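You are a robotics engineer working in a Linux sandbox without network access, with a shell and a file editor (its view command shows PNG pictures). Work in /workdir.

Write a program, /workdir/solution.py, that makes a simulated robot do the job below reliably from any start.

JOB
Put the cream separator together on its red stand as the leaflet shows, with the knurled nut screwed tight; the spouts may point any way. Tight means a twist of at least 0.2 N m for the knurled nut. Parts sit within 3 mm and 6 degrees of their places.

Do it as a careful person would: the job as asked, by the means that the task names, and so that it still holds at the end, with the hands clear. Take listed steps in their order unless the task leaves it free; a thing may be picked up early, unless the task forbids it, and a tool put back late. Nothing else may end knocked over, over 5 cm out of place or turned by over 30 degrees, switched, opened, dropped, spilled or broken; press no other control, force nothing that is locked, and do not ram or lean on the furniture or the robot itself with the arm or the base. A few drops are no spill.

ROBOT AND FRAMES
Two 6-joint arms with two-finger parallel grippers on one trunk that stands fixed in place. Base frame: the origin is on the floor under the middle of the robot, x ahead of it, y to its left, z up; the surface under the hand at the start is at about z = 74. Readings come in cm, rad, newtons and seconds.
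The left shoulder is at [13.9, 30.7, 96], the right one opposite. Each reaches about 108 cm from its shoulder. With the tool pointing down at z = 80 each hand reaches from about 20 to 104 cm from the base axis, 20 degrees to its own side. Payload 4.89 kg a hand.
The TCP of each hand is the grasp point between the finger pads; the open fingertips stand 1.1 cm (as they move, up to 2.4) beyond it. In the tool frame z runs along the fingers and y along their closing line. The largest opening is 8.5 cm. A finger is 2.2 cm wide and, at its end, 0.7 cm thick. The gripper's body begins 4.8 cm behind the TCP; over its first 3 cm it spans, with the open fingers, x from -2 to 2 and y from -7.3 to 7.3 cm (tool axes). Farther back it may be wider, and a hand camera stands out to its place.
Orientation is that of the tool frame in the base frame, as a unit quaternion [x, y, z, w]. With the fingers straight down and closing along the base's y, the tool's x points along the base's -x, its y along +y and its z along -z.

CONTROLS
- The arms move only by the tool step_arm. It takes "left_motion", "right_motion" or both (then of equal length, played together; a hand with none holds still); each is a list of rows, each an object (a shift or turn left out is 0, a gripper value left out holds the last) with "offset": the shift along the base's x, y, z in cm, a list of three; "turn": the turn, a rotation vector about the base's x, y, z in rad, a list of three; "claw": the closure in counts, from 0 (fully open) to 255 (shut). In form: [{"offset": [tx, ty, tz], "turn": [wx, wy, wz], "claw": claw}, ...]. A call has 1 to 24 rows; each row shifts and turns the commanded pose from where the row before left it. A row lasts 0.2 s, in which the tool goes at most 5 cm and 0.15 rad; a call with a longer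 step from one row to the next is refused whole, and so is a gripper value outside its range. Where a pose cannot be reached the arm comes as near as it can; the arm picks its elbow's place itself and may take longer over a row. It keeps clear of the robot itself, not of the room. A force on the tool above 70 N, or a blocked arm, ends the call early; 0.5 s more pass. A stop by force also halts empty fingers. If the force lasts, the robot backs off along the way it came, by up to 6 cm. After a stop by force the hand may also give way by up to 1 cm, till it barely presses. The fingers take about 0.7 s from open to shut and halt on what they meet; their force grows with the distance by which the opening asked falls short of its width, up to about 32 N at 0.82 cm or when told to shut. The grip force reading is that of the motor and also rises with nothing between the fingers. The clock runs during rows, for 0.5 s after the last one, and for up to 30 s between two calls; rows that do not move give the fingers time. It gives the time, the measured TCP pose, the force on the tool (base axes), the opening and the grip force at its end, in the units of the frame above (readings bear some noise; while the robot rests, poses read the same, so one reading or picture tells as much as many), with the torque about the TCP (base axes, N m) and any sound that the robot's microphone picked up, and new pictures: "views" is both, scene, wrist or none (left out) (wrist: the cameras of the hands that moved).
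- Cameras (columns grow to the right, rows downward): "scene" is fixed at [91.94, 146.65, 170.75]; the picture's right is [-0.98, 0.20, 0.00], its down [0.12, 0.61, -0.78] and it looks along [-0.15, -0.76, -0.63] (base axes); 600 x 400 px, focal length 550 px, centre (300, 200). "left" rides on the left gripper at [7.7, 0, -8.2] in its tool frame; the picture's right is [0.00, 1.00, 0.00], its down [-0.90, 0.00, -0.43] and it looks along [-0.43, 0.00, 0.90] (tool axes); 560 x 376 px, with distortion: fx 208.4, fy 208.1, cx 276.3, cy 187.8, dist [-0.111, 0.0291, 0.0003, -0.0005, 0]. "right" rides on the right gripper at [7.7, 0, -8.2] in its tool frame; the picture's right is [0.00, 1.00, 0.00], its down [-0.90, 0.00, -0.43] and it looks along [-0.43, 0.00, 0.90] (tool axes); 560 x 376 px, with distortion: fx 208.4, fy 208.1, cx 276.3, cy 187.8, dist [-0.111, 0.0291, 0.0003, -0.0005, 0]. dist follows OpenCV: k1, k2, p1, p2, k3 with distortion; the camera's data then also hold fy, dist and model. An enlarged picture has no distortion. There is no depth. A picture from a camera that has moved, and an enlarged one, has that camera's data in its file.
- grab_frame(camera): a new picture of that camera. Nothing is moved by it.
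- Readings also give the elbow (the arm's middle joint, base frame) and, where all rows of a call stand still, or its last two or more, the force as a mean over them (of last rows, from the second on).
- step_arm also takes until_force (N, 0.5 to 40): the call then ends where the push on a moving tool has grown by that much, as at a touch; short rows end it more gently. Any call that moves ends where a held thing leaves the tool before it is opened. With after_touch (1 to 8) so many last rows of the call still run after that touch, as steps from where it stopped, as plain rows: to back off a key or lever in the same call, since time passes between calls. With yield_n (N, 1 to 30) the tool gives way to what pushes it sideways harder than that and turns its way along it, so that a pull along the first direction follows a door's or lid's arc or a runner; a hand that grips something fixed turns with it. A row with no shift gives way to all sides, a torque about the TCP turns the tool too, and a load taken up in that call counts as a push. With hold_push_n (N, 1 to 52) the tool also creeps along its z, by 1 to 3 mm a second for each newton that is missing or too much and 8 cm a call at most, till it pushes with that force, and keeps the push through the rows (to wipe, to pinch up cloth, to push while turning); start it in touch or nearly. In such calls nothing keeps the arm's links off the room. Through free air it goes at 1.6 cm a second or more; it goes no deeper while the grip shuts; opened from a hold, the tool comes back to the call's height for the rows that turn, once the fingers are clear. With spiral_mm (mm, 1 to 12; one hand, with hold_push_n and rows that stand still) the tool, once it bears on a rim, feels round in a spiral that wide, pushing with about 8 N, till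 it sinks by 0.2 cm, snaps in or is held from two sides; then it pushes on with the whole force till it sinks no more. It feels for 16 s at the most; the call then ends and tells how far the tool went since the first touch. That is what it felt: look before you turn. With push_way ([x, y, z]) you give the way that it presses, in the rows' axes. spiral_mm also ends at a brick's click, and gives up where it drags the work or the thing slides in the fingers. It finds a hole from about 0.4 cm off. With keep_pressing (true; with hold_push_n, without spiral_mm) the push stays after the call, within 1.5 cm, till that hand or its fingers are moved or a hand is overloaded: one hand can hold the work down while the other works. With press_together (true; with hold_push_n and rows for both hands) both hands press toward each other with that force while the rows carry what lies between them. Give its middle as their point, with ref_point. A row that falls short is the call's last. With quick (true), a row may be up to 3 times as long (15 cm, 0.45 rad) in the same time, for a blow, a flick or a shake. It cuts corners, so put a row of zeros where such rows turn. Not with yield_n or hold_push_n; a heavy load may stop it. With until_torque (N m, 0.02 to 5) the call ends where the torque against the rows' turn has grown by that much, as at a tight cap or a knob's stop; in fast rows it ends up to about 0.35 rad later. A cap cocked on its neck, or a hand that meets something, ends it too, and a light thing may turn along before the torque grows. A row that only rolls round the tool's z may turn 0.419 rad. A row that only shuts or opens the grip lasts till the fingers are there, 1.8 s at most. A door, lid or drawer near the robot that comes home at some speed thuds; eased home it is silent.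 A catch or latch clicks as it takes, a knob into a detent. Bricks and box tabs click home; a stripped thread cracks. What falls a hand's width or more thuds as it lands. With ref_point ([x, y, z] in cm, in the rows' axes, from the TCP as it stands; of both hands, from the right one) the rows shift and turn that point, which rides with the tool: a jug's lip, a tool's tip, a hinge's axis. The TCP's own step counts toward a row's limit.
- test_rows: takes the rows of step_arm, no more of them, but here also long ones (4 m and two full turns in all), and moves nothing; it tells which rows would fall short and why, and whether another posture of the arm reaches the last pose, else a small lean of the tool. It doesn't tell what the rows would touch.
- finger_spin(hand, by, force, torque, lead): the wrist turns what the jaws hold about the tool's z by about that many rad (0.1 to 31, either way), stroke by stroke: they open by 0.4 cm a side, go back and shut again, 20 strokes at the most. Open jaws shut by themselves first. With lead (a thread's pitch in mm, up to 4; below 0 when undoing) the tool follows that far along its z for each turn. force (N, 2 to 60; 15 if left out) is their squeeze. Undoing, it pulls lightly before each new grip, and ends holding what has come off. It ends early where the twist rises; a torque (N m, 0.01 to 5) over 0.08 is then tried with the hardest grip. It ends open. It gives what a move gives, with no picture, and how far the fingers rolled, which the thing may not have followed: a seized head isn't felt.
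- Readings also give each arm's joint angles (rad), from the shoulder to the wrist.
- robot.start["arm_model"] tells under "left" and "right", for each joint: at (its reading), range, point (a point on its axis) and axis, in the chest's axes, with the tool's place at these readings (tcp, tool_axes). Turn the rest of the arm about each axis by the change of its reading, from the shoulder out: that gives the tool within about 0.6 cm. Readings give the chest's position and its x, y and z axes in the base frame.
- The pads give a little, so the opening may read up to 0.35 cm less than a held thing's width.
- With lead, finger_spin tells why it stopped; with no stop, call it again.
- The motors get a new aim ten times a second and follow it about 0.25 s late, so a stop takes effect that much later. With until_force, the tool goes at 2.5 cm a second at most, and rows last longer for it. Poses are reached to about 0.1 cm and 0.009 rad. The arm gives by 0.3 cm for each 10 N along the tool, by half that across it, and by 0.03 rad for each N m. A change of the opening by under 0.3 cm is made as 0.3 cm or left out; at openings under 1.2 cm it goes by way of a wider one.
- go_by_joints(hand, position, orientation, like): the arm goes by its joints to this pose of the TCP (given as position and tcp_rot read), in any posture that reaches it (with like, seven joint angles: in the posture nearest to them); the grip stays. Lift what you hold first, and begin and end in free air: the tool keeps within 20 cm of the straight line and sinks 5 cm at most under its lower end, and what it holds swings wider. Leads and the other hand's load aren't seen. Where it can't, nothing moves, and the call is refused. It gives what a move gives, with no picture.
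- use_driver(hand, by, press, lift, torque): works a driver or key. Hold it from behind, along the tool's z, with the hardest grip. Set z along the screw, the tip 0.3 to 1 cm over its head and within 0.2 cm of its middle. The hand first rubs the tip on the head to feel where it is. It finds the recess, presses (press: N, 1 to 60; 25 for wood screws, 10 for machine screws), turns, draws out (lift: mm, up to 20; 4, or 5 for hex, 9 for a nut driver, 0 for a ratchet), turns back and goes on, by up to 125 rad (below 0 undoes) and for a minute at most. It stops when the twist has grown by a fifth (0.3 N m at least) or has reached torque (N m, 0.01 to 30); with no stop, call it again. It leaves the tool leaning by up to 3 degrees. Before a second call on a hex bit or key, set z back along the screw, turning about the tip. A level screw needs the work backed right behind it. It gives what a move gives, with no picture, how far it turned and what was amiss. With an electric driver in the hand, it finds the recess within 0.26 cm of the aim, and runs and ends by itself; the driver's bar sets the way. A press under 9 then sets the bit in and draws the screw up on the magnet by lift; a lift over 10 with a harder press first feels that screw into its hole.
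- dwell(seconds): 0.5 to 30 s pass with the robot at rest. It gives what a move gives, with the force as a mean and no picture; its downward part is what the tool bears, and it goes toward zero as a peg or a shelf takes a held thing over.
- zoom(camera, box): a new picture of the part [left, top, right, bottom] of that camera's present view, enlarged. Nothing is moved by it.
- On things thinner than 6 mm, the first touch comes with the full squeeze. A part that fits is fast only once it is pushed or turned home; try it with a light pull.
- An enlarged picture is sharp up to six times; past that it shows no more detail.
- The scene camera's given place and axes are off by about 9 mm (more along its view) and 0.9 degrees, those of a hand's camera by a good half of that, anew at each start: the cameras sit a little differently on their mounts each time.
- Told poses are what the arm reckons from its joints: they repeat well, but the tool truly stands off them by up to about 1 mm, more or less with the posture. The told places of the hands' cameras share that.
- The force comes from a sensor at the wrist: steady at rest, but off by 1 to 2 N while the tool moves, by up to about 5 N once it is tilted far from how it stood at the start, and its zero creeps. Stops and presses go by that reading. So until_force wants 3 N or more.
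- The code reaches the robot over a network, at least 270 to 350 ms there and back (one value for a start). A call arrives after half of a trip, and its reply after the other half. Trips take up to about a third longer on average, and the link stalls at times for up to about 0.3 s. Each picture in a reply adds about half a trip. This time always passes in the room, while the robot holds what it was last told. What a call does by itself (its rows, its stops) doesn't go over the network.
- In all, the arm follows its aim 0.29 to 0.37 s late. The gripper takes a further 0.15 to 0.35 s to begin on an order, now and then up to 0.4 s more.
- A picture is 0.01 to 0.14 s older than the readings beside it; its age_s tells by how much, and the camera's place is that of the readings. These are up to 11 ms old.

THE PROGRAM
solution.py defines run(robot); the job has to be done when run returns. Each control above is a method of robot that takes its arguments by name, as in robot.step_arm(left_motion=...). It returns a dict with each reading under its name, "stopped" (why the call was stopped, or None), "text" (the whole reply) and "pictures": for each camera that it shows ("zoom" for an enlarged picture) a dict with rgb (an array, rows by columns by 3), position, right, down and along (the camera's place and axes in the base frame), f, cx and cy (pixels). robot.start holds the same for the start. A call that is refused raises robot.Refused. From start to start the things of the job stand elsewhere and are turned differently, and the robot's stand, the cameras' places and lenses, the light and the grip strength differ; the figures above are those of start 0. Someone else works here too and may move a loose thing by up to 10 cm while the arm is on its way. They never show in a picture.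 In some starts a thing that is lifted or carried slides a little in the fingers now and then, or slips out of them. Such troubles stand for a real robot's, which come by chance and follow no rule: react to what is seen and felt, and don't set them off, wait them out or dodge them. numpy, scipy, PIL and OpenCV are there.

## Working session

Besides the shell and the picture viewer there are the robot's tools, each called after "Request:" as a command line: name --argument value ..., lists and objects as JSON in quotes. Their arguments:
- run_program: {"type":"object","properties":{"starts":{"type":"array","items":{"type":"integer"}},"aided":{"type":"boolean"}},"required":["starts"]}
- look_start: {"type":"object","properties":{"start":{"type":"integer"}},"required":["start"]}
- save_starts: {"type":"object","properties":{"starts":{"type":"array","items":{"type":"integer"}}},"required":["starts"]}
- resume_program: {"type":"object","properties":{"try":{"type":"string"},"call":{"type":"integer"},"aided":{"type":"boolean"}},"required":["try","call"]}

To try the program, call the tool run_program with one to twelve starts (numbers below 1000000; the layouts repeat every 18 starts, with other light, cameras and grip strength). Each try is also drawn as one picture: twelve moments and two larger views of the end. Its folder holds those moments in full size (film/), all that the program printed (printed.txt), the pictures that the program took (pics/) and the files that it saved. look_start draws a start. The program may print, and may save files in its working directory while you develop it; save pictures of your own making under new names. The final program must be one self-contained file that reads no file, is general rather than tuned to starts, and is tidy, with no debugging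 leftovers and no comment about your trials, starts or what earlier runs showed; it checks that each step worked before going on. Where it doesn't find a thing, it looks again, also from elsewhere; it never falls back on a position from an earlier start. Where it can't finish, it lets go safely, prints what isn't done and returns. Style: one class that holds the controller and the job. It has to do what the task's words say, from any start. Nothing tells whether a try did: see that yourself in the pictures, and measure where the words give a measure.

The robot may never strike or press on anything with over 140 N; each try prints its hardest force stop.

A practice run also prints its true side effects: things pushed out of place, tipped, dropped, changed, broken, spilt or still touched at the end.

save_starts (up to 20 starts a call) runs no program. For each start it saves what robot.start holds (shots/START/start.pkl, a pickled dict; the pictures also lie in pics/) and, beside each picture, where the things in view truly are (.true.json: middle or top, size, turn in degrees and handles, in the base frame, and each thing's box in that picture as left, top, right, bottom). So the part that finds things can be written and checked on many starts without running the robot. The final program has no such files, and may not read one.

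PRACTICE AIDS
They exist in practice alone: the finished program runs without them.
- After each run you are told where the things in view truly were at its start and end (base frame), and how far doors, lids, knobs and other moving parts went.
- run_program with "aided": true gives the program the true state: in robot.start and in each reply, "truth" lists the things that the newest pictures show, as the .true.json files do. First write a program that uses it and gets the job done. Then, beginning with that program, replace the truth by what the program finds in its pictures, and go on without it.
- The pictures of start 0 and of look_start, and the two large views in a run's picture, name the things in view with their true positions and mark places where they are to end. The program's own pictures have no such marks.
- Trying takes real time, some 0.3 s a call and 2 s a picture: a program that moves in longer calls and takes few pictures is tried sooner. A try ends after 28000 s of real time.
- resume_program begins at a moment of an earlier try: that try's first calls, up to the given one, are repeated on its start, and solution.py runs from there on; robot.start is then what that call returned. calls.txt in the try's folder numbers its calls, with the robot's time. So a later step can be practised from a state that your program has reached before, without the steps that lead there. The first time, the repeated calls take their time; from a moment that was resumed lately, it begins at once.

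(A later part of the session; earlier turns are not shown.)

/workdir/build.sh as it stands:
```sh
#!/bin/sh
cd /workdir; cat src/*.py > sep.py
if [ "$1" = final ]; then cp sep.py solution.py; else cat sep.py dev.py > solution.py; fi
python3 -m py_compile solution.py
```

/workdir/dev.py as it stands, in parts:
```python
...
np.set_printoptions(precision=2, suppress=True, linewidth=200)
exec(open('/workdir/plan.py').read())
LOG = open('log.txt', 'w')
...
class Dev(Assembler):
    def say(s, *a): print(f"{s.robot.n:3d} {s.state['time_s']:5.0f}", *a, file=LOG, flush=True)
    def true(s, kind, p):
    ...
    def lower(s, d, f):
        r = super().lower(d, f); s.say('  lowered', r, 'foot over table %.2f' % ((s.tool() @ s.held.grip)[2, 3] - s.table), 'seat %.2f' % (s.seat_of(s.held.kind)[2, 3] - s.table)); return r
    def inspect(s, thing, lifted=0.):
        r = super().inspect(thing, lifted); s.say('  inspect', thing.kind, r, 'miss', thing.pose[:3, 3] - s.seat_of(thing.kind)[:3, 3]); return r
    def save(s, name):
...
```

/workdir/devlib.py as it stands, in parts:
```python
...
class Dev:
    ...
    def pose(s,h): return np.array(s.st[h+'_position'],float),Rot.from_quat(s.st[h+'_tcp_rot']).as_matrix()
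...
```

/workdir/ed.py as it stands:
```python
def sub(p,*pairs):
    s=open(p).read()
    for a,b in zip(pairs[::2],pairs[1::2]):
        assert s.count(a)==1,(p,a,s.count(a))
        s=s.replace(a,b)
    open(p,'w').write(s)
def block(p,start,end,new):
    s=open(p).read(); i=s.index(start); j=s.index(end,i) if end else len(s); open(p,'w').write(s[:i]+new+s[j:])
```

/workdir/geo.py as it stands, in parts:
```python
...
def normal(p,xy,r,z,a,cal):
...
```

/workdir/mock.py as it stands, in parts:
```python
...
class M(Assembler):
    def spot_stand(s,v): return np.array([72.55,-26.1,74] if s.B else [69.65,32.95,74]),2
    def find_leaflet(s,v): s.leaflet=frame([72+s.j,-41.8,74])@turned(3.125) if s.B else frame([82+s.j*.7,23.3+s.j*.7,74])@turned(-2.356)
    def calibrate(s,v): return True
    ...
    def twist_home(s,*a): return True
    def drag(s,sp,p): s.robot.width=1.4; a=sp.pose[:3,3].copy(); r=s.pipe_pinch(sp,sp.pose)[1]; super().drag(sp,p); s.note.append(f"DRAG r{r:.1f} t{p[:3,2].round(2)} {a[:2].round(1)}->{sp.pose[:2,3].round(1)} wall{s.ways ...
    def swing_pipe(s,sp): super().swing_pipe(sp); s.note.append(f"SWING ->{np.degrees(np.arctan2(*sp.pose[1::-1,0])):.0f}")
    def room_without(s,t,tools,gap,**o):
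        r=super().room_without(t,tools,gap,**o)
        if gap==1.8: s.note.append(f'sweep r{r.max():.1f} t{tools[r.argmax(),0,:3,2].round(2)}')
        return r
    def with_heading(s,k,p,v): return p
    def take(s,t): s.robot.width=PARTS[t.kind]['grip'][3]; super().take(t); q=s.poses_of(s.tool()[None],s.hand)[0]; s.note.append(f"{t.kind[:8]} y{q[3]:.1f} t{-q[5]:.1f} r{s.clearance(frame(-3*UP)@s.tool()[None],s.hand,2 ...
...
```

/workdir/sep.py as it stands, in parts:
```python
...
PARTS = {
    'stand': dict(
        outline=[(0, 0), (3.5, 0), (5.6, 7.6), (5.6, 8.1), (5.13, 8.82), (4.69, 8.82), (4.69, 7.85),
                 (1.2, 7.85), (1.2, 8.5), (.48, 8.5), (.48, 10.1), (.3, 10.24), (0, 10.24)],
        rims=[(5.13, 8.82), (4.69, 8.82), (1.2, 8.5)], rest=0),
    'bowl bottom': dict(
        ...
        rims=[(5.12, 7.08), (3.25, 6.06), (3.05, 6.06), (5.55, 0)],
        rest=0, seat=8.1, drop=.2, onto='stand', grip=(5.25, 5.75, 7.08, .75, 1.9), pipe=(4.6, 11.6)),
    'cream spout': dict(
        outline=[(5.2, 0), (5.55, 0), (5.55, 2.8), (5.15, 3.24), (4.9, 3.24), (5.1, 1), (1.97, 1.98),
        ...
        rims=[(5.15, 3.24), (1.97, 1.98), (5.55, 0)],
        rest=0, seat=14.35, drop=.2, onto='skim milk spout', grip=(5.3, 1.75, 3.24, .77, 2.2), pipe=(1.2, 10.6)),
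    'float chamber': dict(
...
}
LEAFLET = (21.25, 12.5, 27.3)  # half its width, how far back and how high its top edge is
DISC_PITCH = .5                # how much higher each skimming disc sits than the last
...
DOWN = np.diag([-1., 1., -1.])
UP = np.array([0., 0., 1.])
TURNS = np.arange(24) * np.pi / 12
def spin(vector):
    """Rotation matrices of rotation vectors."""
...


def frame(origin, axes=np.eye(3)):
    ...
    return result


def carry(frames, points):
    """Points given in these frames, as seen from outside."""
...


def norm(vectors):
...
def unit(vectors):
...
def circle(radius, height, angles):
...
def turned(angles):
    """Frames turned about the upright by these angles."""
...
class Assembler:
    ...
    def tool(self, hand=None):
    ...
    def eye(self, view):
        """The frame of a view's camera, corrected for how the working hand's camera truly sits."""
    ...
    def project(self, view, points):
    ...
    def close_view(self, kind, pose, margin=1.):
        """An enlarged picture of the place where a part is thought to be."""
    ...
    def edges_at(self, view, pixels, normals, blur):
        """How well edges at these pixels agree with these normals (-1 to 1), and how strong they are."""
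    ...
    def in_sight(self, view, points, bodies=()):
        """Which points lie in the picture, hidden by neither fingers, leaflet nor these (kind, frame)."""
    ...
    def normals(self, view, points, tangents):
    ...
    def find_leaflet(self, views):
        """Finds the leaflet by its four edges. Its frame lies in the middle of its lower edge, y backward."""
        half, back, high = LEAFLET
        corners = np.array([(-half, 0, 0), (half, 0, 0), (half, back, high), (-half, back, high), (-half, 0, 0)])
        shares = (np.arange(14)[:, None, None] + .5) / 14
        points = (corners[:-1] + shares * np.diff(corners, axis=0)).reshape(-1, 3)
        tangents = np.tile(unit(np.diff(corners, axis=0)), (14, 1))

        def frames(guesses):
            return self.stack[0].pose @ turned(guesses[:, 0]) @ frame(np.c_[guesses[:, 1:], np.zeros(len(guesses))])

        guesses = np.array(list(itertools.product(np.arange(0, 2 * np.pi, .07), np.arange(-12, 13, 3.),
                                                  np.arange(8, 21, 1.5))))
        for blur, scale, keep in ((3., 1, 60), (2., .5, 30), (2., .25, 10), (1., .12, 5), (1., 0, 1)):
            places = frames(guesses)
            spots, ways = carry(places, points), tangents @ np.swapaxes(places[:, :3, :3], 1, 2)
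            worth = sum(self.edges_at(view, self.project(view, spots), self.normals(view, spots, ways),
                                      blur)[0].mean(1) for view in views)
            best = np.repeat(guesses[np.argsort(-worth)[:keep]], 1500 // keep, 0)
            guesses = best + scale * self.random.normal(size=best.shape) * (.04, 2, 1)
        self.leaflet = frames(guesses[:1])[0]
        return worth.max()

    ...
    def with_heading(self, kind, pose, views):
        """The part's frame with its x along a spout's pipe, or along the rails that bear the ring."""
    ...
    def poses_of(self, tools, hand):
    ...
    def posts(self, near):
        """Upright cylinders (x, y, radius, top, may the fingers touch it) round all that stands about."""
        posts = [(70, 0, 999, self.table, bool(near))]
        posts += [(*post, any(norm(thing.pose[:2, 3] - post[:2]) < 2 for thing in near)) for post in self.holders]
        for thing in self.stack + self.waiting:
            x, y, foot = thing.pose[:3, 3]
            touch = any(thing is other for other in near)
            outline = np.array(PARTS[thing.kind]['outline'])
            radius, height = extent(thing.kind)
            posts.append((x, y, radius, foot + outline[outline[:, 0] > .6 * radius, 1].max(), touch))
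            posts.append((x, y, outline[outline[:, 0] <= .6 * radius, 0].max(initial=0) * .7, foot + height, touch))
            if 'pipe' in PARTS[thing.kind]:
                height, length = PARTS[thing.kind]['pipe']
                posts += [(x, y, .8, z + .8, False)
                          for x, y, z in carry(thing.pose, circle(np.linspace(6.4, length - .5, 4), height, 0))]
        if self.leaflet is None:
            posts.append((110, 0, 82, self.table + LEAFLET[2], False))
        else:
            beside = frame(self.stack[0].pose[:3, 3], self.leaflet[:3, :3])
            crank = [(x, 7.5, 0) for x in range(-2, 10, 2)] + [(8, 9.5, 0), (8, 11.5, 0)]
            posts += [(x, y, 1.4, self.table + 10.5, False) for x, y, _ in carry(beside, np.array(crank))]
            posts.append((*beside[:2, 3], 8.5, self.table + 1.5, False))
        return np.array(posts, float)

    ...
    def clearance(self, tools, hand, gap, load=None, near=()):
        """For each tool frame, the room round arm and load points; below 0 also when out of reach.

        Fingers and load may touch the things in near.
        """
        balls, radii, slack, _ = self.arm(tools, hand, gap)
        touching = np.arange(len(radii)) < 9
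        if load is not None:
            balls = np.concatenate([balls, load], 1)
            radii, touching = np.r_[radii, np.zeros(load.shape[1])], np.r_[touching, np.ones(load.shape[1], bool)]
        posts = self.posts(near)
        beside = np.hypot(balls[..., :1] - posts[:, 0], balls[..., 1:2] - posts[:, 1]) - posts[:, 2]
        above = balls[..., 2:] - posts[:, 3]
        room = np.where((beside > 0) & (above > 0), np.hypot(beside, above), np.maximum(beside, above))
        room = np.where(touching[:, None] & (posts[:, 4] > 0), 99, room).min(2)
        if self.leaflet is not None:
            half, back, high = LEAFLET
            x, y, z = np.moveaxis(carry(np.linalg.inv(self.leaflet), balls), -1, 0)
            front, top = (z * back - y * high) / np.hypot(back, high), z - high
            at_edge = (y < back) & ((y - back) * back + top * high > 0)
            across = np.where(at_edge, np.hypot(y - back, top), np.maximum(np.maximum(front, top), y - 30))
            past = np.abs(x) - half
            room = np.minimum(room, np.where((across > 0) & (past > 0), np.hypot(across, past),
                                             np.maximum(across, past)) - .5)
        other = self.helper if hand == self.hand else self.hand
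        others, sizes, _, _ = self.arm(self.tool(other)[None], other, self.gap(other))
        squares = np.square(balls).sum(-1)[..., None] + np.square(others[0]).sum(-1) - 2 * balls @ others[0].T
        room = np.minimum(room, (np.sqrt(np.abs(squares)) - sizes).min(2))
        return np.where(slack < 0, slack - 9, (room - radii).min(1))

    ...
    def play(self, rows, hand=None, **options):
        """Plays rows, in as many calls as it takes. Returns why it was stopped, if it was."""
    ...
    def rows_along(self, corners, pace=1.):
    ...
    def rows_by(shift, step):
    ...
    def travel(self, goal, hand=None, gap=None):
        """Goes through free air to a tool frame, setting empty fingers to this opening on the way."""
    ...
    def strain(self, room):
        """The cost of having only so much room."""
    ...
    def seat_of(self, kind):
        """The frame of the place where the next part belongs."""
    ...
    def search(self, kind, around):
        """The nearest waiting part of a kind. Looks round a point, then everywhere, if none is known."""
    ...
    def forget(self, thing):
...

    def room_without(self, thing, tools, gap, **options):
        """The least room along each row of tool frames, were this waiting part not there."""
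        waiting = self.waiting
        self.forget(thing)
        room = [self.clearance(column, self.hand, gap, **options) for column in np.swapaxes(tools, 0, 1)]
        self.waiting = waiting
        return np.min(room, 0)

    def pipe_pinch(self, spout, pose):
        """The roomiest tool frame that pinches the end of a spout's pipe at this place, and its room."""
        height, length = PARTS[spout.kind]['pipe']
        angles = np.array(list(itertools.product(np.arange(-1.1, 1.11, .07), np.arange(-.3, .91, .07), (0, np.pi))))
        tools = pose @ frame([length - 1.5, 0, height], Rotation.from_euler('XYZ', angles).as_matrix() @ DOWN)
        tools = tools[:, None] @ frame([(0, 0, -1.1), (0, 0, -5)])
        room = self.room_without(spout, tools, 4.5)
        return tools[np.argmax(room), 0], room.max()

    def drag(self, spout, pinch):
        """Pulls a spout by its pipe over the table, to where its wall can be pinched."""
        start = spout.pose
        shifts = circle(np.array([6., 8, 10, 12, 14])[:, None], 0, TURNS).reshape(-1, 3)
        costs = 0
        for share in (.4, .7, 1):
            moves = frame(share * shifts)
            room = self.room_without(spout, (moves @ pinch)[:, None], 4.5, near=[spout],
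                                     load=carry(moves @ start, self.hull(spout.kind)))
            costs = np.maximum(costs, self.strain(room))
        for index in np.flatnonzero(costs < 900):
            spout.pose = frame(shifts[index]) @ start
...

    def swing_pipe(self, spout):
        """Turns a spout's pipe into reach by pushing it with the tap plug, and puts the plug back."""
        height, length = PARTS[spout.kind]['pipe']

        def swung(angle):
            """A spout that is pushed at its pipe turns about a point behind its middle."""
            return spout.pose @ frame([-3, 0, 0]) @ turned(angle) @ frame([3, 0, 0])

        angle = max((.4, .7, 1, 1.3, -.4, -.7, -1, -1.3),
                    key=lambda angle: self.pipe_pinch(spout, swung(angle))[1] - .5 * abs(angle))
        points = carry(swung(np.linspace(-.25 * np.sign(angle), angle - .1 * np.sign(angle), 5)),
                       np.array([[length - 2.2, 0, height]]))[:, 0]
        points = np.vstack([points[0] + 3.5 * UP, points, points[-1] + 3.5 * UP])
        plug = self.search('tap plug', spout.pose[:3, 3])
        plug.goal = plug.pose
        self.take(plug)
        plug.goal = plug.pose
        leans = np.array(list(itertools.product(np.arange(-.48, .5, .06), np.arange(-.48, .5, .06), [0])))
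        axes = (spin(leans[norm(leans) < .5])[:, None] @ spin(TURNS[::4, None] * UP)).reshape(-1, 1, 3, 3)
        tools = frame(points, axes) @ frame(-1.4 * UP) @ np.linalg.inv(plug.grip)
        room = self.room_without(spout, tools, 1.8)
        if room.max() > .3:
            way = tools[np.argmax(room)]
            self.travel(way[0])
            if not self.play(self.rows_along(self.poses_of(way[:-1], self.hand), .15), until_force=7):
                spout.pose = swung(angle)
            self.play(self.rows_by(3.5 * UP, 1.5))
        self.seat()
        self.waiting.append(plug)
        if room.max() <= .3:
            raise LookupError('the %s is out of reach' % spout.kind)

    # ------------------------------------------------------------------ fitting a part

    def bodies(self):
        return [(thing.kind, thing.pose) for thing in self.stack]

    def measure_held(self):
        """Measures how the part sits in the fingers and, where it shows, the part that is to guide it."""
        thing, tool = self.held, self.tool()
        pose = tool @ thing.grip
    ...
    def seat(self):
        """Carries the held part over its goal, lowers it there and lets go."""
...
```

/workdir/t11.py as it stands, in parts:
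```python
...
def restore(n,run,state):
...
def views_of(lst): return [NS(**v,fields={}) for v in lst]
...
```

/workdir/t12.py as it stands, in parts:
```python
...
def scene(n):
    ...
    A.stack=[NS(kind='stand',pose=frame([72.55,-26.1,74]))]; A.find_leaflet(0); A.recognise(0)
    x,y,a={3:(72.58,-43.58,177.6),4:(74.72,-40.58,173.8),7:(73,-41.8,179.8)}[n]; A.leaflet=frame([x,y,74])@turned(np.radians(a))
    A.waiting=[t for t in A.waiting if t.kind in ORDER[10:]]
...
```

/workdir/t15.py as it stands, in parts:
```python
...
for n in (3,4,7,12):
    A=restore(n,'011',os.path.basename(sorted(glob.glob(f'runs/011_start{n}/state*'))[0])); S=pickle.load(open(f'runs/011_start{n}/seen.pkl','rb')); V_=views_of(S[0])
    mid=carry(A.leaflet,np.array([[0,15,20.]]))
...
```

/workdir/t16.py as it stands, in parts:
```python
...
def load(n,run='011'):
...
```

View /tmp/m.png

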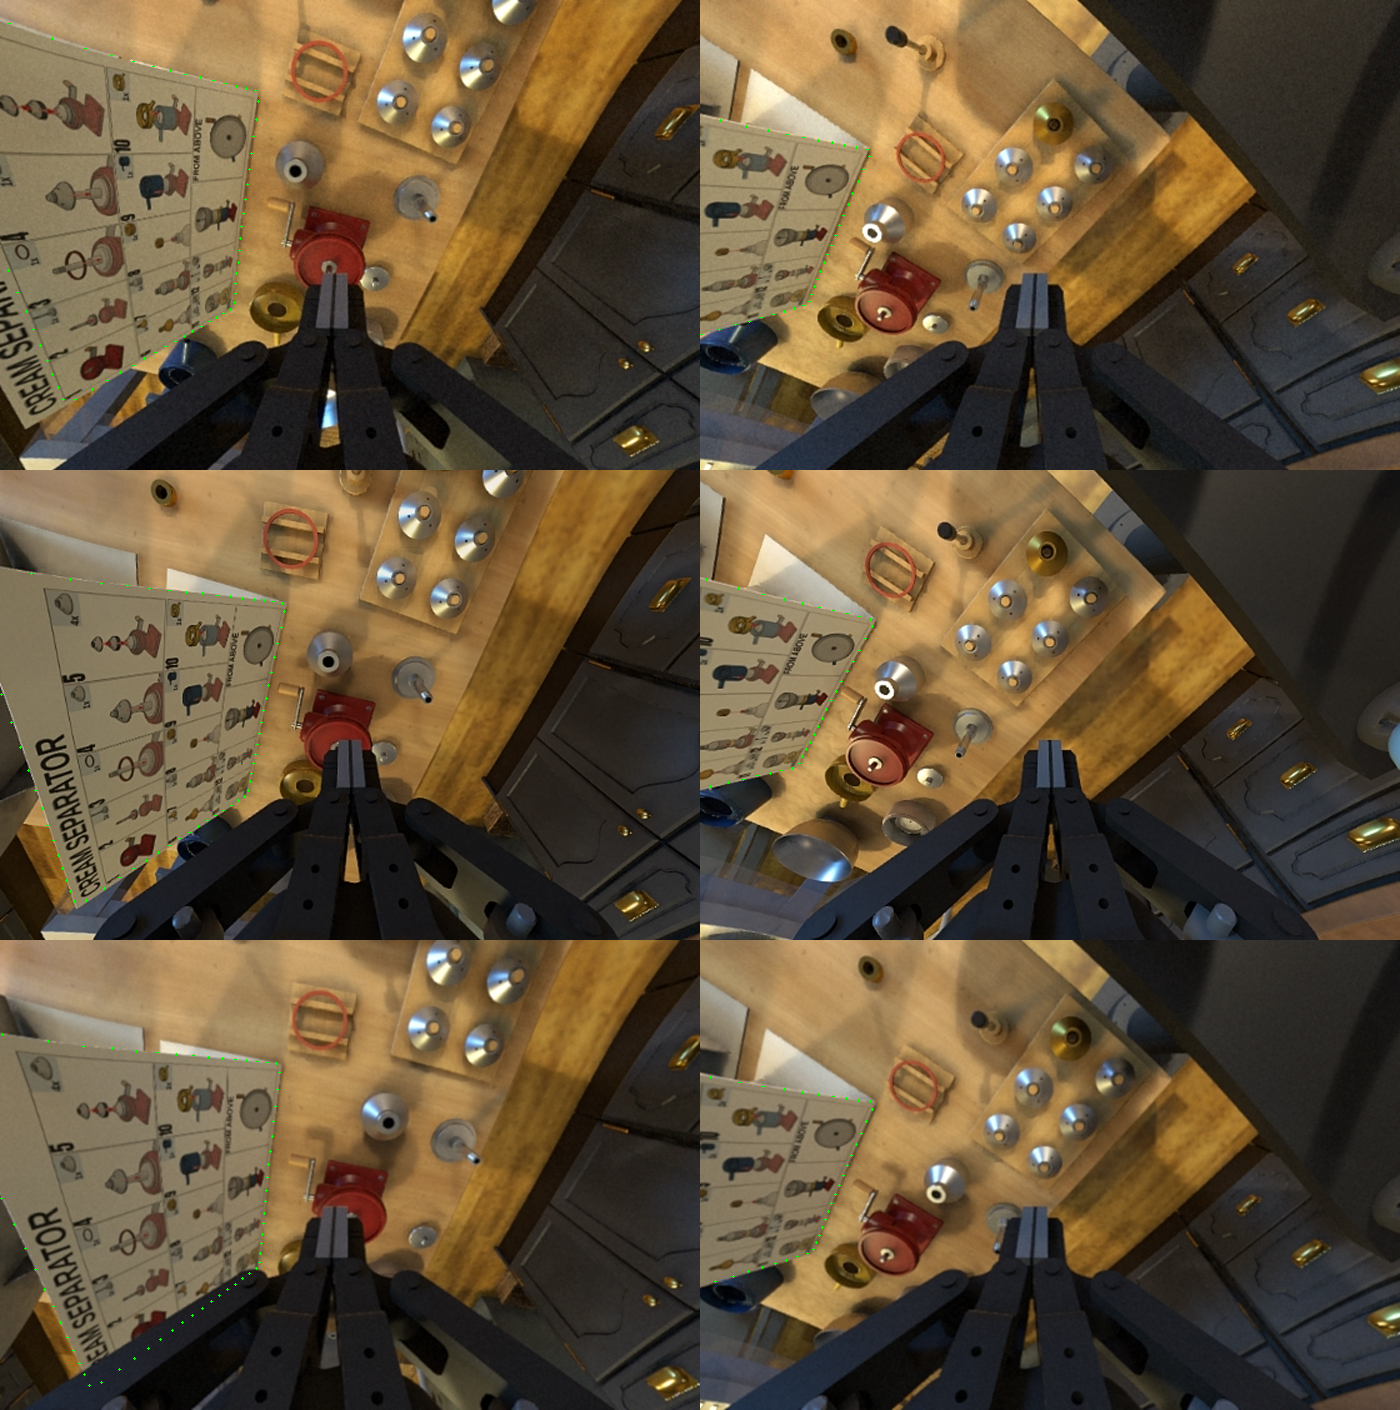

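```bash
cd /workdir && cat > /tmp/e.py <<'E'
import sys; sys.path.insert(0,'/workdir')
from ed import *
a,b,c,d=[f'/workdir/src/{n}.py' for n in ('a_head','b_vision','c_motion','d_job')]
sub(a,"LEAFLET = (21.25, 12.5, 27.3)  #","LEAFLET = (21, 15.1, 26.5)     #")
sub(c,"y - 30))","y - 38))")
sub(b,"corners = np.array([(-half, 0, 0), (half, 0, 0), (half, back, high), (-half, back, high), (-half, 0, 0)])",
"corners = np.array([(-half, 0, .4), (half, 0, .4), (half, back, high), (-half, back, high), (-half, 0, .4)])",
"for blur, scale, keep in ((3., 1, 60), (2., .5, 30), (2., .25, 10), (1., .12, 5), (1., 0, 1)):",
"for blur, scale, keep in ((3., 1, 60), (3., .5, 30), (2., .25, 10), (2., .12, 5), (1., .06, 5), (1., 0, 1)):")
sub('/workdir/t12.py',"{3:(72.58,-43.58,177.6),4:(74.72,-40.58,173.8),7:(73,-41.8,179.8)}","{3:(72.56,-42.7,179.3),4:(74.77,-40.27,176.5),7:(73.88,-41.5,179.9)}")
sub('/workdir/mock.py',"s.leaflet=frame([72+s.j,-41.8,74])@turned(3.125) if s.B","s.leaflet=frame([74+s.j*.5,-41.5+s.j*.6,74])@turned(3.125) if s.B")
E
python3 /tmp/e.py; cat > t17.py <<'E'
from t16 import *
for n in (3,4,7,0,1,5,8,9,12):
    A,V=load(n); t0=time.time(); out=[]
    for vs in (V[:8:2],V[::2],V):
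        w=A.find_leaflet(vs); L=A.leaflet; out.append(f'{w:.2f} {L[:2,3]} {np.arctan2(L[1,0],L[0,0]):.3f}')
    print(n,*out,f'{time.time()-t0:.0f}s',sep=' | ')
E
python3 t17.py; python3 t14.py | sed 's/np.float64//g'
```

```text
3 | 1.54 [ 72.56 -42.87] 3.133 | 1.97 [ 72.6  -42.83] 3.129 | 3.02 [ 72.49 -42.67] 3.138 | 4s
4 | 1.77 [ 74.69 -40.33] 3.084 | 2.29 [ 74.71 -40.33] 3.081 | 3.47 [ 74.71 -40.29] 3.082 | 4s
7 | 1.53 [ 74.02 -41.57] 3.134 | 1.72 [ 74.02 -41.6 ] 3.136 | 2.72 [ 73.97 -41.53] 3.137 | 4s
0 | 1.65 [83.29 24.5 ] -2.365 | 1.96 [83.29 24.43] -2.363 | 3.09 [83.31 24.51] -2.364 | 5s
1 | 1.71 [82.49 23.44] -2.364 | 2.26 [82.47 23.46] -2.365 | 3.61 [82.49 23.51] -2.367 | 4s
5 | 1.54 [81.23 23.09] -2.287 | 2.01 [81.44 23.09] -2.293 | 3.19 [81.4 23.3] -2.302 | 4s
8 | 1.58 [82.11 23.78] -2.324 | 2.06 [82.18 23.82] -2.326 | 3.39 [82.21 23.88] -2.329 | 4s
9 | 1.47 [79.05 25.35] -2.322 | 2.00 [78.97 25.39] -2.320 | 3.30 [79.04 25.45] -2.328 | 4s
12 | 1.60 [82.11 24.92] -2.434 | 2.15 [82.17 24.93] -2.437 | 3.50 [82.18 24.97] -2.440 | 4s
3 [112.57 -50.91  74.  ]
  pinch [(0, (0.5)), (-0.2, (1.8)), (-0.4, (2.4)), (-0.6, (3.0)), (-0.8, (2.9)), (-1, (1.5)), (-1.2, (-2.2))]
   1.4 9.4 6.0[ 0.22 -0.61] 4.7[ 0.22 -0.61] 6.5[ 0.22 -0.61] 8.2[ 0.25 -0.56] 9.2[ 0.31 -0.45] 8.0[ 0.4  -0.34]
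   0.8 10.2 5.9[ 0.19 -0.63] 5.2[ 0.19 -0.63] 6.1[ 0.19 -0.63] 8.1[ 0.22 -0.56] 9.8[ 0.29 -0.43] 8.0[ 0.37 -0.29]
4 [110.83 -49.88  74.  ]
  pinch [(0, (-2.8)), (-0.2, (-0.5)), (-0.4, (1.4)), (-0.6, (1.8)), (-0.8, (2.4)), (-1, (1.2)), (-1.2, (0.1))]
   1.4 9.4 2.5[ 0.22 -0.61] 1.8[ 0.19 -0.63] 2.8[ 0.17 -0.63] 3.3[ 0.17 -0.63] 5.4[ 0.19 -0.63] 6.4[ 0.23 -0.29]
   0.8 10.2 2.5[ 0.19 -0.63] 2.0[ 0.17 -0.61] 2.5[ 0.14 -0.63] 3.0[ 0.14 -0.63] 5.5[ 0.17 -0.61] 6.8[ 0.21 -0.26]
7 [111.28 -50.83  74.  ]
  pinch [(0, (-4.0)), (-0.2, (-1.8)), (-0.4, (0.8)), (-0.6, (2.0)), (-0.8, (2.3)), (-1, (2.8)), (-1.2, (3.0))]
   1.4 9.4 1.9[ 0.22 -0.61] 0.6[ 0.22 -0.61] 2.8[ 0.19 -0.63] 3.8[ 0.17 -0.63] 5.2[ 0.19 -0.63] 7.5[ 0.25 -0.53]
   0.8 10.2 2.2[ 0.2  -0.48] 1.4[ 0.19 -0.63] 2.5[ 0.17 -0.63] 3.3[ 0.14 -0.63] 5.1[ 0.17 -0.61] 7.7[ 0.22 -0.53]
```

```bash
cd /workdir && cat > t18.py <<'E'
from t11 import *
import glob
ims=[]
for n in (0,9,10,11,13):
    A=restore(n,'011',os.path.basename(sorted(glob.glob(f'runs/011_start{n}/state*'))[0])); F=pickle.load(open(f'runs/011_start{n}/fits.pkl','rb'))
    fs=[f for f in F if f['kind']=='skim milk spout']
    for f in (fs[0],fs[-1]) if n!=9 else (fs[0],):
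        vs=views_of(f['views']); P=f['P']; v=vs[-1]
        if f is fs[0]:
            old=np.degrees(np.arctan2(*P[1::-1,0])); P=A.with_heading(f['kind'],P,vs)
            print(n,np.degrees(np.arctan2(*P[1::-1,0])).round(1),[l for l in open(f'runs/011_start{n}/log.txt') if 'heading skim' in l][-1].split()[-3:])
        else: continue
        ang=np.arange(12)*np.pi/6
        Q=np.vstack([np.c_[np.full(12,x),.75*np.cos(ang),4.6+.75*np.sin(ang)] for x in (6,11.6)])
        U=A.project(v,carry(P,Q)); c=U.mean(0); k=4
        M=np.array([[k,0,220-k*c[0]],[0,k,220-k*c[1]]]); im=cv2.warpAffine(v.rgb[:,:,::-1].copy(),M,(440,440),flags=cv2.INTER_CUBIC)
        for u in U: cv2.circle(im,tuple(int(x) for x in k*(u-c)+220),2,(0,255,0),-1)
        ims.append(im)
ims.append(0*ims[0]); cv2.imwrite('/tmp/m.png',np.vstack([np.hstack(ims[i:i+3]) for i in (0,3)]))
E
python3 t18.py
```

```text
0 -140.0 ['-140', 'aw', '-140.0']
9 -100.0 ['-103', 'aw', '-106.0']
10 -121.0 ['-120', 'aw', '-123.0']
11 -138.0 ['-140', 'aw', '-139.0']
13 -105.0 ['-105', 'aw', '-109.0']
```

View /tmp/m.png

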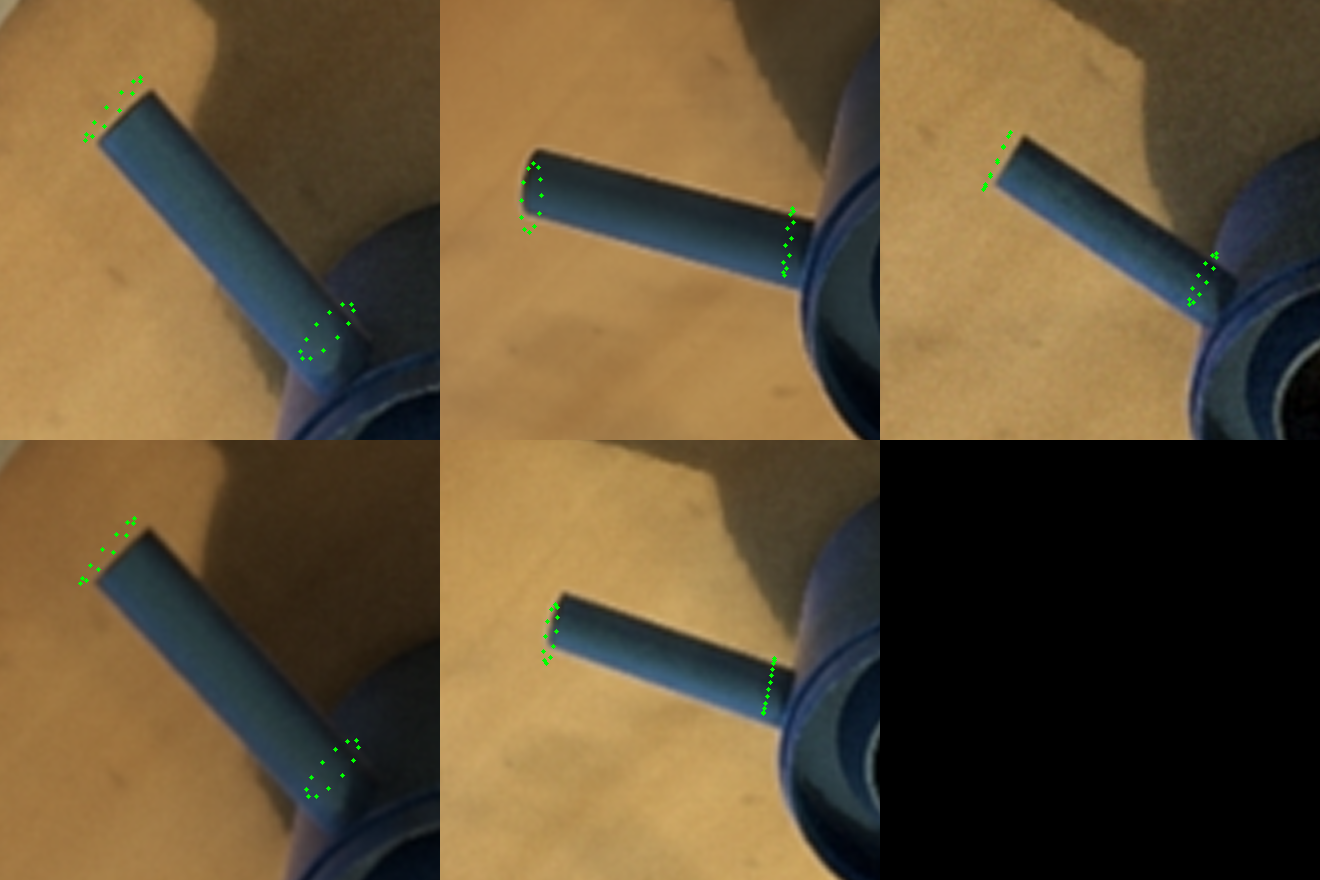

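```bash
cd /workdir && cat > t19.py <<'E'
from t11 import *
import glob,re
for kind,z0,L in (('skim milk spout',4.6,11.4),('cream spout',1.2,10.5)):
  D=[]
  for n in (0,8,9,10,11,12,13):
    A=restore(n,'011',os.path.basename(sorted(glob.glob(f'runs/011_start{n}/state*'))[0])); F=pickle.load(open(f'runs/011_start{n}/fits.pkl','rb'))
    fs=[f for f in F if f['kind']==kind]
    if not fs: continue
    yaw=float([l for l in open(f'runs/011_start{n}/log.txt') if 'fit '+kind in l][0].split()[-1])
    P=frame(fs[0]['P'][:3,3])@turned(np.radians(yaw))
    D+=[(A,P,v) for v in views_of(fs[0]['views'][-1:]+fs[1]['views'])]
    D+=[(A,P,v) for v in views_of(pickle.load(open(f'runs/011_start{n}/seen.pkl','rb'))[0])[1::2] if A.in_sight(v,carry(P,np.array([[10,0,z0]])))[0]]
  def score(G,blur):
    w=0
    for A,P,v in D:
        a=carry(P,np.c_[np.full(len(G),6.),0*G[:,0],G[:,0]]); b=carry(P,np.c_[G[:,2],0*G[:,0],G[:,1]]); t=unit(b-a); e=A.eye(v)[:3,3]; s=unit(np.cross(t,a-e))
        sh=np.linspace(.1,.97,12)[:,None]
        Q=np.concatenate([a[:,None]+sh*(b-a)[:,None]+k*(G[:,3:4]*s)[:,None] for k in (1,-1)],1); T=np.repeat(t[:,None],24,1)
        u=np.cross(t,s); u*=np.sign(((a-e)*u).sum(1)*((a-e)*t).sum(1))[:,None]*-1; an=np.linspace(-1,1,5)[:,None]
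        Q=np.concatenate([Q,b[:,None]+G[:,3,None,None]*(np.sin(an)*s[:,None]+np.cos(an)*u[:,None])],1); T=np.concatenate([T,np.cos(an)*s[:,None]-np.sin(an)*u[:,None]],1)
        vis=A.in_sight(v,Q[0])
        if vis.any():
            ag,st=A.edges_at(v,A.project(v,Q[:,vis]),A.normals(v,Q[:,vis],T[:,vis]),blur); w=w+(np.sign(ag)*np.abs(st)**.5).sum(1)
    return w
  g=np.array([[z0,z0,L,.7]]); rng=np.random.default_rng(0)
  for blur,sc in ((3.,.6),(2.,.3),(1.,.15),(1.,.07),(1.,.03)):
    G=np.vstack([g,np.repeat(g,600//len(g),0)+sc*rng.normal(size=(600,4))*(1,1,.6,.2)]); g=G[np.argsort(-score(G,blur))[:10]]
  print(kind,len(D),g[:3])
E
python3 t19.py
```

```text
skim milk spout 24 [[ 5.36  4.88 11.43  0.68]
 [ 5.35  4.87 11.44  0.68]
 [ 5.36  4.89 11.44  0.68]]
cream spout 27 [[ 0.75 -0.06 10.76  0.2 ]
 [ 0.74  0.05 10.72  0.21]
 [ 0.79  0.04 10.72  0.21]]
```

```bash
cd /workdir && cat > /tmp/e.py <<'E'
import sys; sys.path.insert(0,'/workdir')
from ed import *
a,b,c,d=[f'/workdir/src/{n}.py' for n in ('a_head','b_vision','c_motion','d_job')]
sub(a,"pipe=(4.6, 11.6)","pipe=(5.05, 11.45)","pipe=(1.2, 10.6)","pipe=(1.2, 10.5)")
sub(c,"(x, y, .8, z + .8, False)","(x, y, .75, z + .9, False)")
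block(d,"    def room_without(","    def drag(",'''    def room_without(self, thing, tools, gap, **options):
        """The room at tool frames, were this waiting part not there."""
        waiting = self.waiting
        self.forget(thing)
        room = self.clearance(tools, self.hand, gap, **options)
        self.waiting = waiting
        return room

    def pipe_pinch(self, spout, pose):
        """The roomiest tool frame that pinches the end of a spout's pipe at this place, and its room."""
        height, length = PARTS[spout.kind]['pipe']
        angles = np.array(list(itertools.product(np.arange(-1.1, 1.11, .07), np.arange(-.3, .91, .07), (0, np.pi))))
        tools = pose @ frame([length - 1.4, 0, height], Rotation.from_euler('XYZ', angles).as_matrix() @ DOWN)
        tools = tools @ frame([0, 0, -1.1])
        room = np.minimum(self.room_without(spout, tools, 4.5), self.room_without(spout, tools @ frame([0, 0, -4]), 4.5))
        return tools[np.argmax(room)], room.max()

''')
sub(d,"(moves @ pinch)[:, None], 4.5","moves @ pinch, 4.5")
block(d,"    def swing_pipe(","    # ------------------------------------------------------------------ fitting",'''    def swing_pipe(self, spout):
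        """Turns a spout's pipe into reach by pushing it with the tap plug, and puts the plug back."""
        height, length = PARTS[spout.kind]['pipe']

        def swung(angle):
            """A spout that is pushed at its pipe turns about a point behind its middle."""
            return spout.pose @ frame([-3, 0, 0]) @ turned(angle) @ frame([3, 0, 0])

        angle = max((.4, .6, .8, 1, 1.3, -.4, -.6, -.8, -1, -1.3),
                    key=lambda angle: self.pipe_pinch(spout, swung(angle))[1] - .5 * abs(angle))
        points = carry(swung(np.linspace(-.21 * np.sign(angle), angle - .12 * np.sign(angle), 5)),
                       np.array([[length - 1.8, 0, height]]))[:, 0]
        plug = self.search('tap plug', spout.pose[:3, 3])
        plug.goal = plug.pose
        self.take(plug)
        plug.goal = plug.pose
        way = self.plan_sweep(spout, [points[0] + 3.2 * UP, *points, points[-1] + 3.2 * UP])
        if way is not None:
            self.travel(way[0])
            if not self.play(self.rows_along(self.poses_of(way[:-1], self.hand), .15), until_force=9):
                spout.pose = swung(angle)
            self.play(self.rows_by(3.2 * UP, 1.5))
        self.seat()
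        self.waiting.append(plug)
        if way is None:
            raise LookupError('the %s is out of reach' % spout.kind)

    def plan_sweep(self, spout, points):
        """Tool frames that lead the held plug's lower end through these points, if there is room."""
        leans = np.array(list(itertools.product(np.arange(-.72, .73, .04), np.arange(-.72, .73, .04), [0])))
        leans = leans[norm(leans) < .7]
        best, least = None, 900
        for turn in TURNS[::4]:
            tools = [frame(point, spin(leans)) @ turned(turn) @ frame(-.9 * UP) @ np.linalg.inv(self.held.grip)
                     for point in points]
            costs = [self.strain(self.room_without(spout, choices, 1.8)) for choices in tools]
            changes = 300 * np.square(leans[:, None] - leans).sum(-1)
            for index in range(len(points) - 2, -1, -1):
                costs[index] += (changes + costs[index + 1]).min(1)
            picks = [np.argmin(costs[0])]
            for cost in costs[1:]:
                picks.append(np.argmin(changes[picks[-1]] + cost))
            if costs[0].min() < least:
                best, least = np.array([choices[pick] for choices, pick in zip(tools, picks)]), costs[0].min()
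        return best

''')
s=open('/workdir/mock.py').read()
i=s.index("    def room_without"); j=s.index("        return r\n",i)+len("        return r\n")
s=s[:i]+'''    def plan_sweep(s,sp,pts):
        w=super().plan_sweep(sp,pts)
        if w is not None: s.note.append(f'sweep r{s.room_without(sp,w,1.8).round(1)} t{w[:,:2,2].round(2).tolist()} yaw{s.poses_of(w,s.hand)[:,3].round(1)}')
        return w
'''+s[j:]
open('/workdir/mock.py','w').write(s)
E
python3 /tmp/e.py && ./build.sh; for n in 3 4 7; do timeout 550 python3 mock.py $n > /tmp/mock$n.txt 2>&1 & done; wait; cat /tmp/mock{3,4,7}.txt | sed 's/bowl bot.*stroke//' | cut -c1-1200
```

```text
Trying again: the fingers did not close on the skim milk spout
The separator is put together.
3 t=672 calls=190 cpu=27  5.8|tap plug y-0.1 t-0.0 r10.9|sweep r[ 5.2  3.9  5.2  6.4  8.   8.9 10.8] t[[0.3, -0.55], [0.3, -0.55], [0.3, -0.55], [0.3, -0.55], [0.3, -0.55], [0.3, -0.55], [0.3, -0.55]] yaw[-2.6 -2.6 -2.6 -2.6 -2.6 -2.6 -2.6]|SWING ->142|DRAG r3.3 t[ 0.37 -0.46 -0.81] [113.2 -49.3]->[109.2 -42.3] wall3.0|skim mil y2.2 t-0.8 r3.0|cream sp y-0.4 t-0.0 r3.4|float ch y-0.7 t-0.0 r4.0|float y1.1 t-0.6 r1.8|milk tan y-1.8 t-0.6 r3.5|tap plug y-1.8 t-0.0 r10.7
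Trying again: the fingers did not close on the skim milk spout
The separator is put together.
4 t=661 calls=188 cpu=31  5.8|tap plug y-0.1 t-0.0 r8.5|sweep r[3.3 2.7 2.9 3.4 4.9 7.  8.6] t[[0.22, -0.59], [0.19, -0.59], [0.19, -0.59], [0.19, -0.59], [0.22, -0.59], [0.22, -0.59], [0.22, -0.59]] yaw[-2.6 -2.6 -2.6 -2.6 -2.6 -2.6 -2.6]|SWING ->152|DRAG r2.9 t[ 0.22 -0.42 -0.88] [111.  -47.6]->[106.8 -43.3] wall2.2|skim mil y2.1 t-0.6 r2.0|cream sp y0.3 t-0.0 r3.4|float ch y0.6 t-0.0 r5.8|float y1.1 t-0.6 r1.7|milk tan y2.5 t-0.6 r2.6|tap plug y2.4 t-0.0 r8.6
Trying again: the fingers did not close on the skim milk spout
The separator is put together.
7 t=659 calls=187 cpu=25  5.8|tap plug y-0.1 t-0.0 r8.6|sweep r[2.8 1.2 3.  3.6 5.3 7.8 9.5] t[[0.22, -0.59], [0.22, -0.59], [0.22, -0.59], [0.22, -0.59], [0.26, -0.59], [0.26, -0.59], [0.26, -0.59]] yaw[-2.9 -2.9 -2.9 -2.9 -2.9 -2.9 -2.9]|SWING ->144|DRAG r3.3 t[ 0.3  -0.46 -0.84] [111.7 -48. ]->[107.4 -43.7] wall2.8|skim mil y2.0 t-0.8 r3.1|cream sp y-0.4 t-0.0 r4.1|float ch y-0.3 t-0.0 r4.5|float y0.0 t-0.0 r2.2|milk tan y-2.0 t-0.6 r1.8|tap plug y-2.1 t-0.0 r9.4
```

```bash
cd /workdir && cat > plan.py <<'E'
RESUME = None
SLACKS = {'tap plug': 2.5}
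TOP = ['skim milk spout', 'cream spout', 'float chamber', 'float', 'milk tank', 'tap plug']
def tweak(which, d):
    d.only = list(TOP)
    PARTS['tap plug']['seat'] = 23.3
    def push_in(force):
        def note(w):
            P = d.tool() @ d.held.grip; text = d.state['text']; d.close_view('tap plug', P, 1.5)
            d.say('   PUSH', w, 'foot %.2f' % (P[2, 3] - 74), d.true('tap plug', P[:3, 3]), d.true('milk tank', P[:3, 3]), '|', ' '.join(l for l in text.split('\n') if not l.startswith(('left', 'right', 'chest', 'time')))[:420])
        note('before')
        d.play([{}] * 4, hold_push_n=9 if force == 9 or which % 2 == 0 else 20, spiral_mm=4, push_way=[0, 0, -1]); note('spiral')
        if force > 9:
            for f in (20, 35, 50):
                d.play([{}] * 10, hold_push_n=f, push_way=[0, 0, -1]); note(f)
    d.push_in = push_in
    if which in (0, 8, 9, 10, 11):
        d.only = TOP[1:]; PARTS['cream spout']['onto'] = 'stand'
        for k in TOP[1:]: PARTS[k]['seat'] -= 6.25
E
python3 - <<'E'
import sys; sys.path.insert(0,'/workdir')
from ed import *
sub('/workdir/dev.py',"'seat %.2f' % (s.seat_of(s.held.kind)[2, 3] - s.table)","'seat %.2f' % (s.held.goal[2, 3] - s.table)",
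"    def inspect(s,","""    def drag(s, sp, p): s.say('  DRAG', sp.pose[:3, 3], s.poses_of(p[None], s.hand)[0], s.pipe_pinch(sp, sp.pose)[1]); super().drag(sp, p); s.say('  dragged', sp.pose[:3, 3])
    def swing_pipe(s, sp): s.say('  SWING'); s.save('swing'); super().swing_pipe(sp); s.say('  swung', sp.pose[:3, 3], round(np.degrees(np.arctan2(*sp.pose[1::-1, 0]))))
    def plan_sweep(s, sp, pts):
        w = super().plan_sweep(sp, pts); s.say('  sweep', None if w is None else (s.room_without(sp, w, 1.8), w[0, :3, 2], w[-1, :3, 2])); return w
    def inspect(s,""")
E
./build.sh
```

```text
(no output)
```

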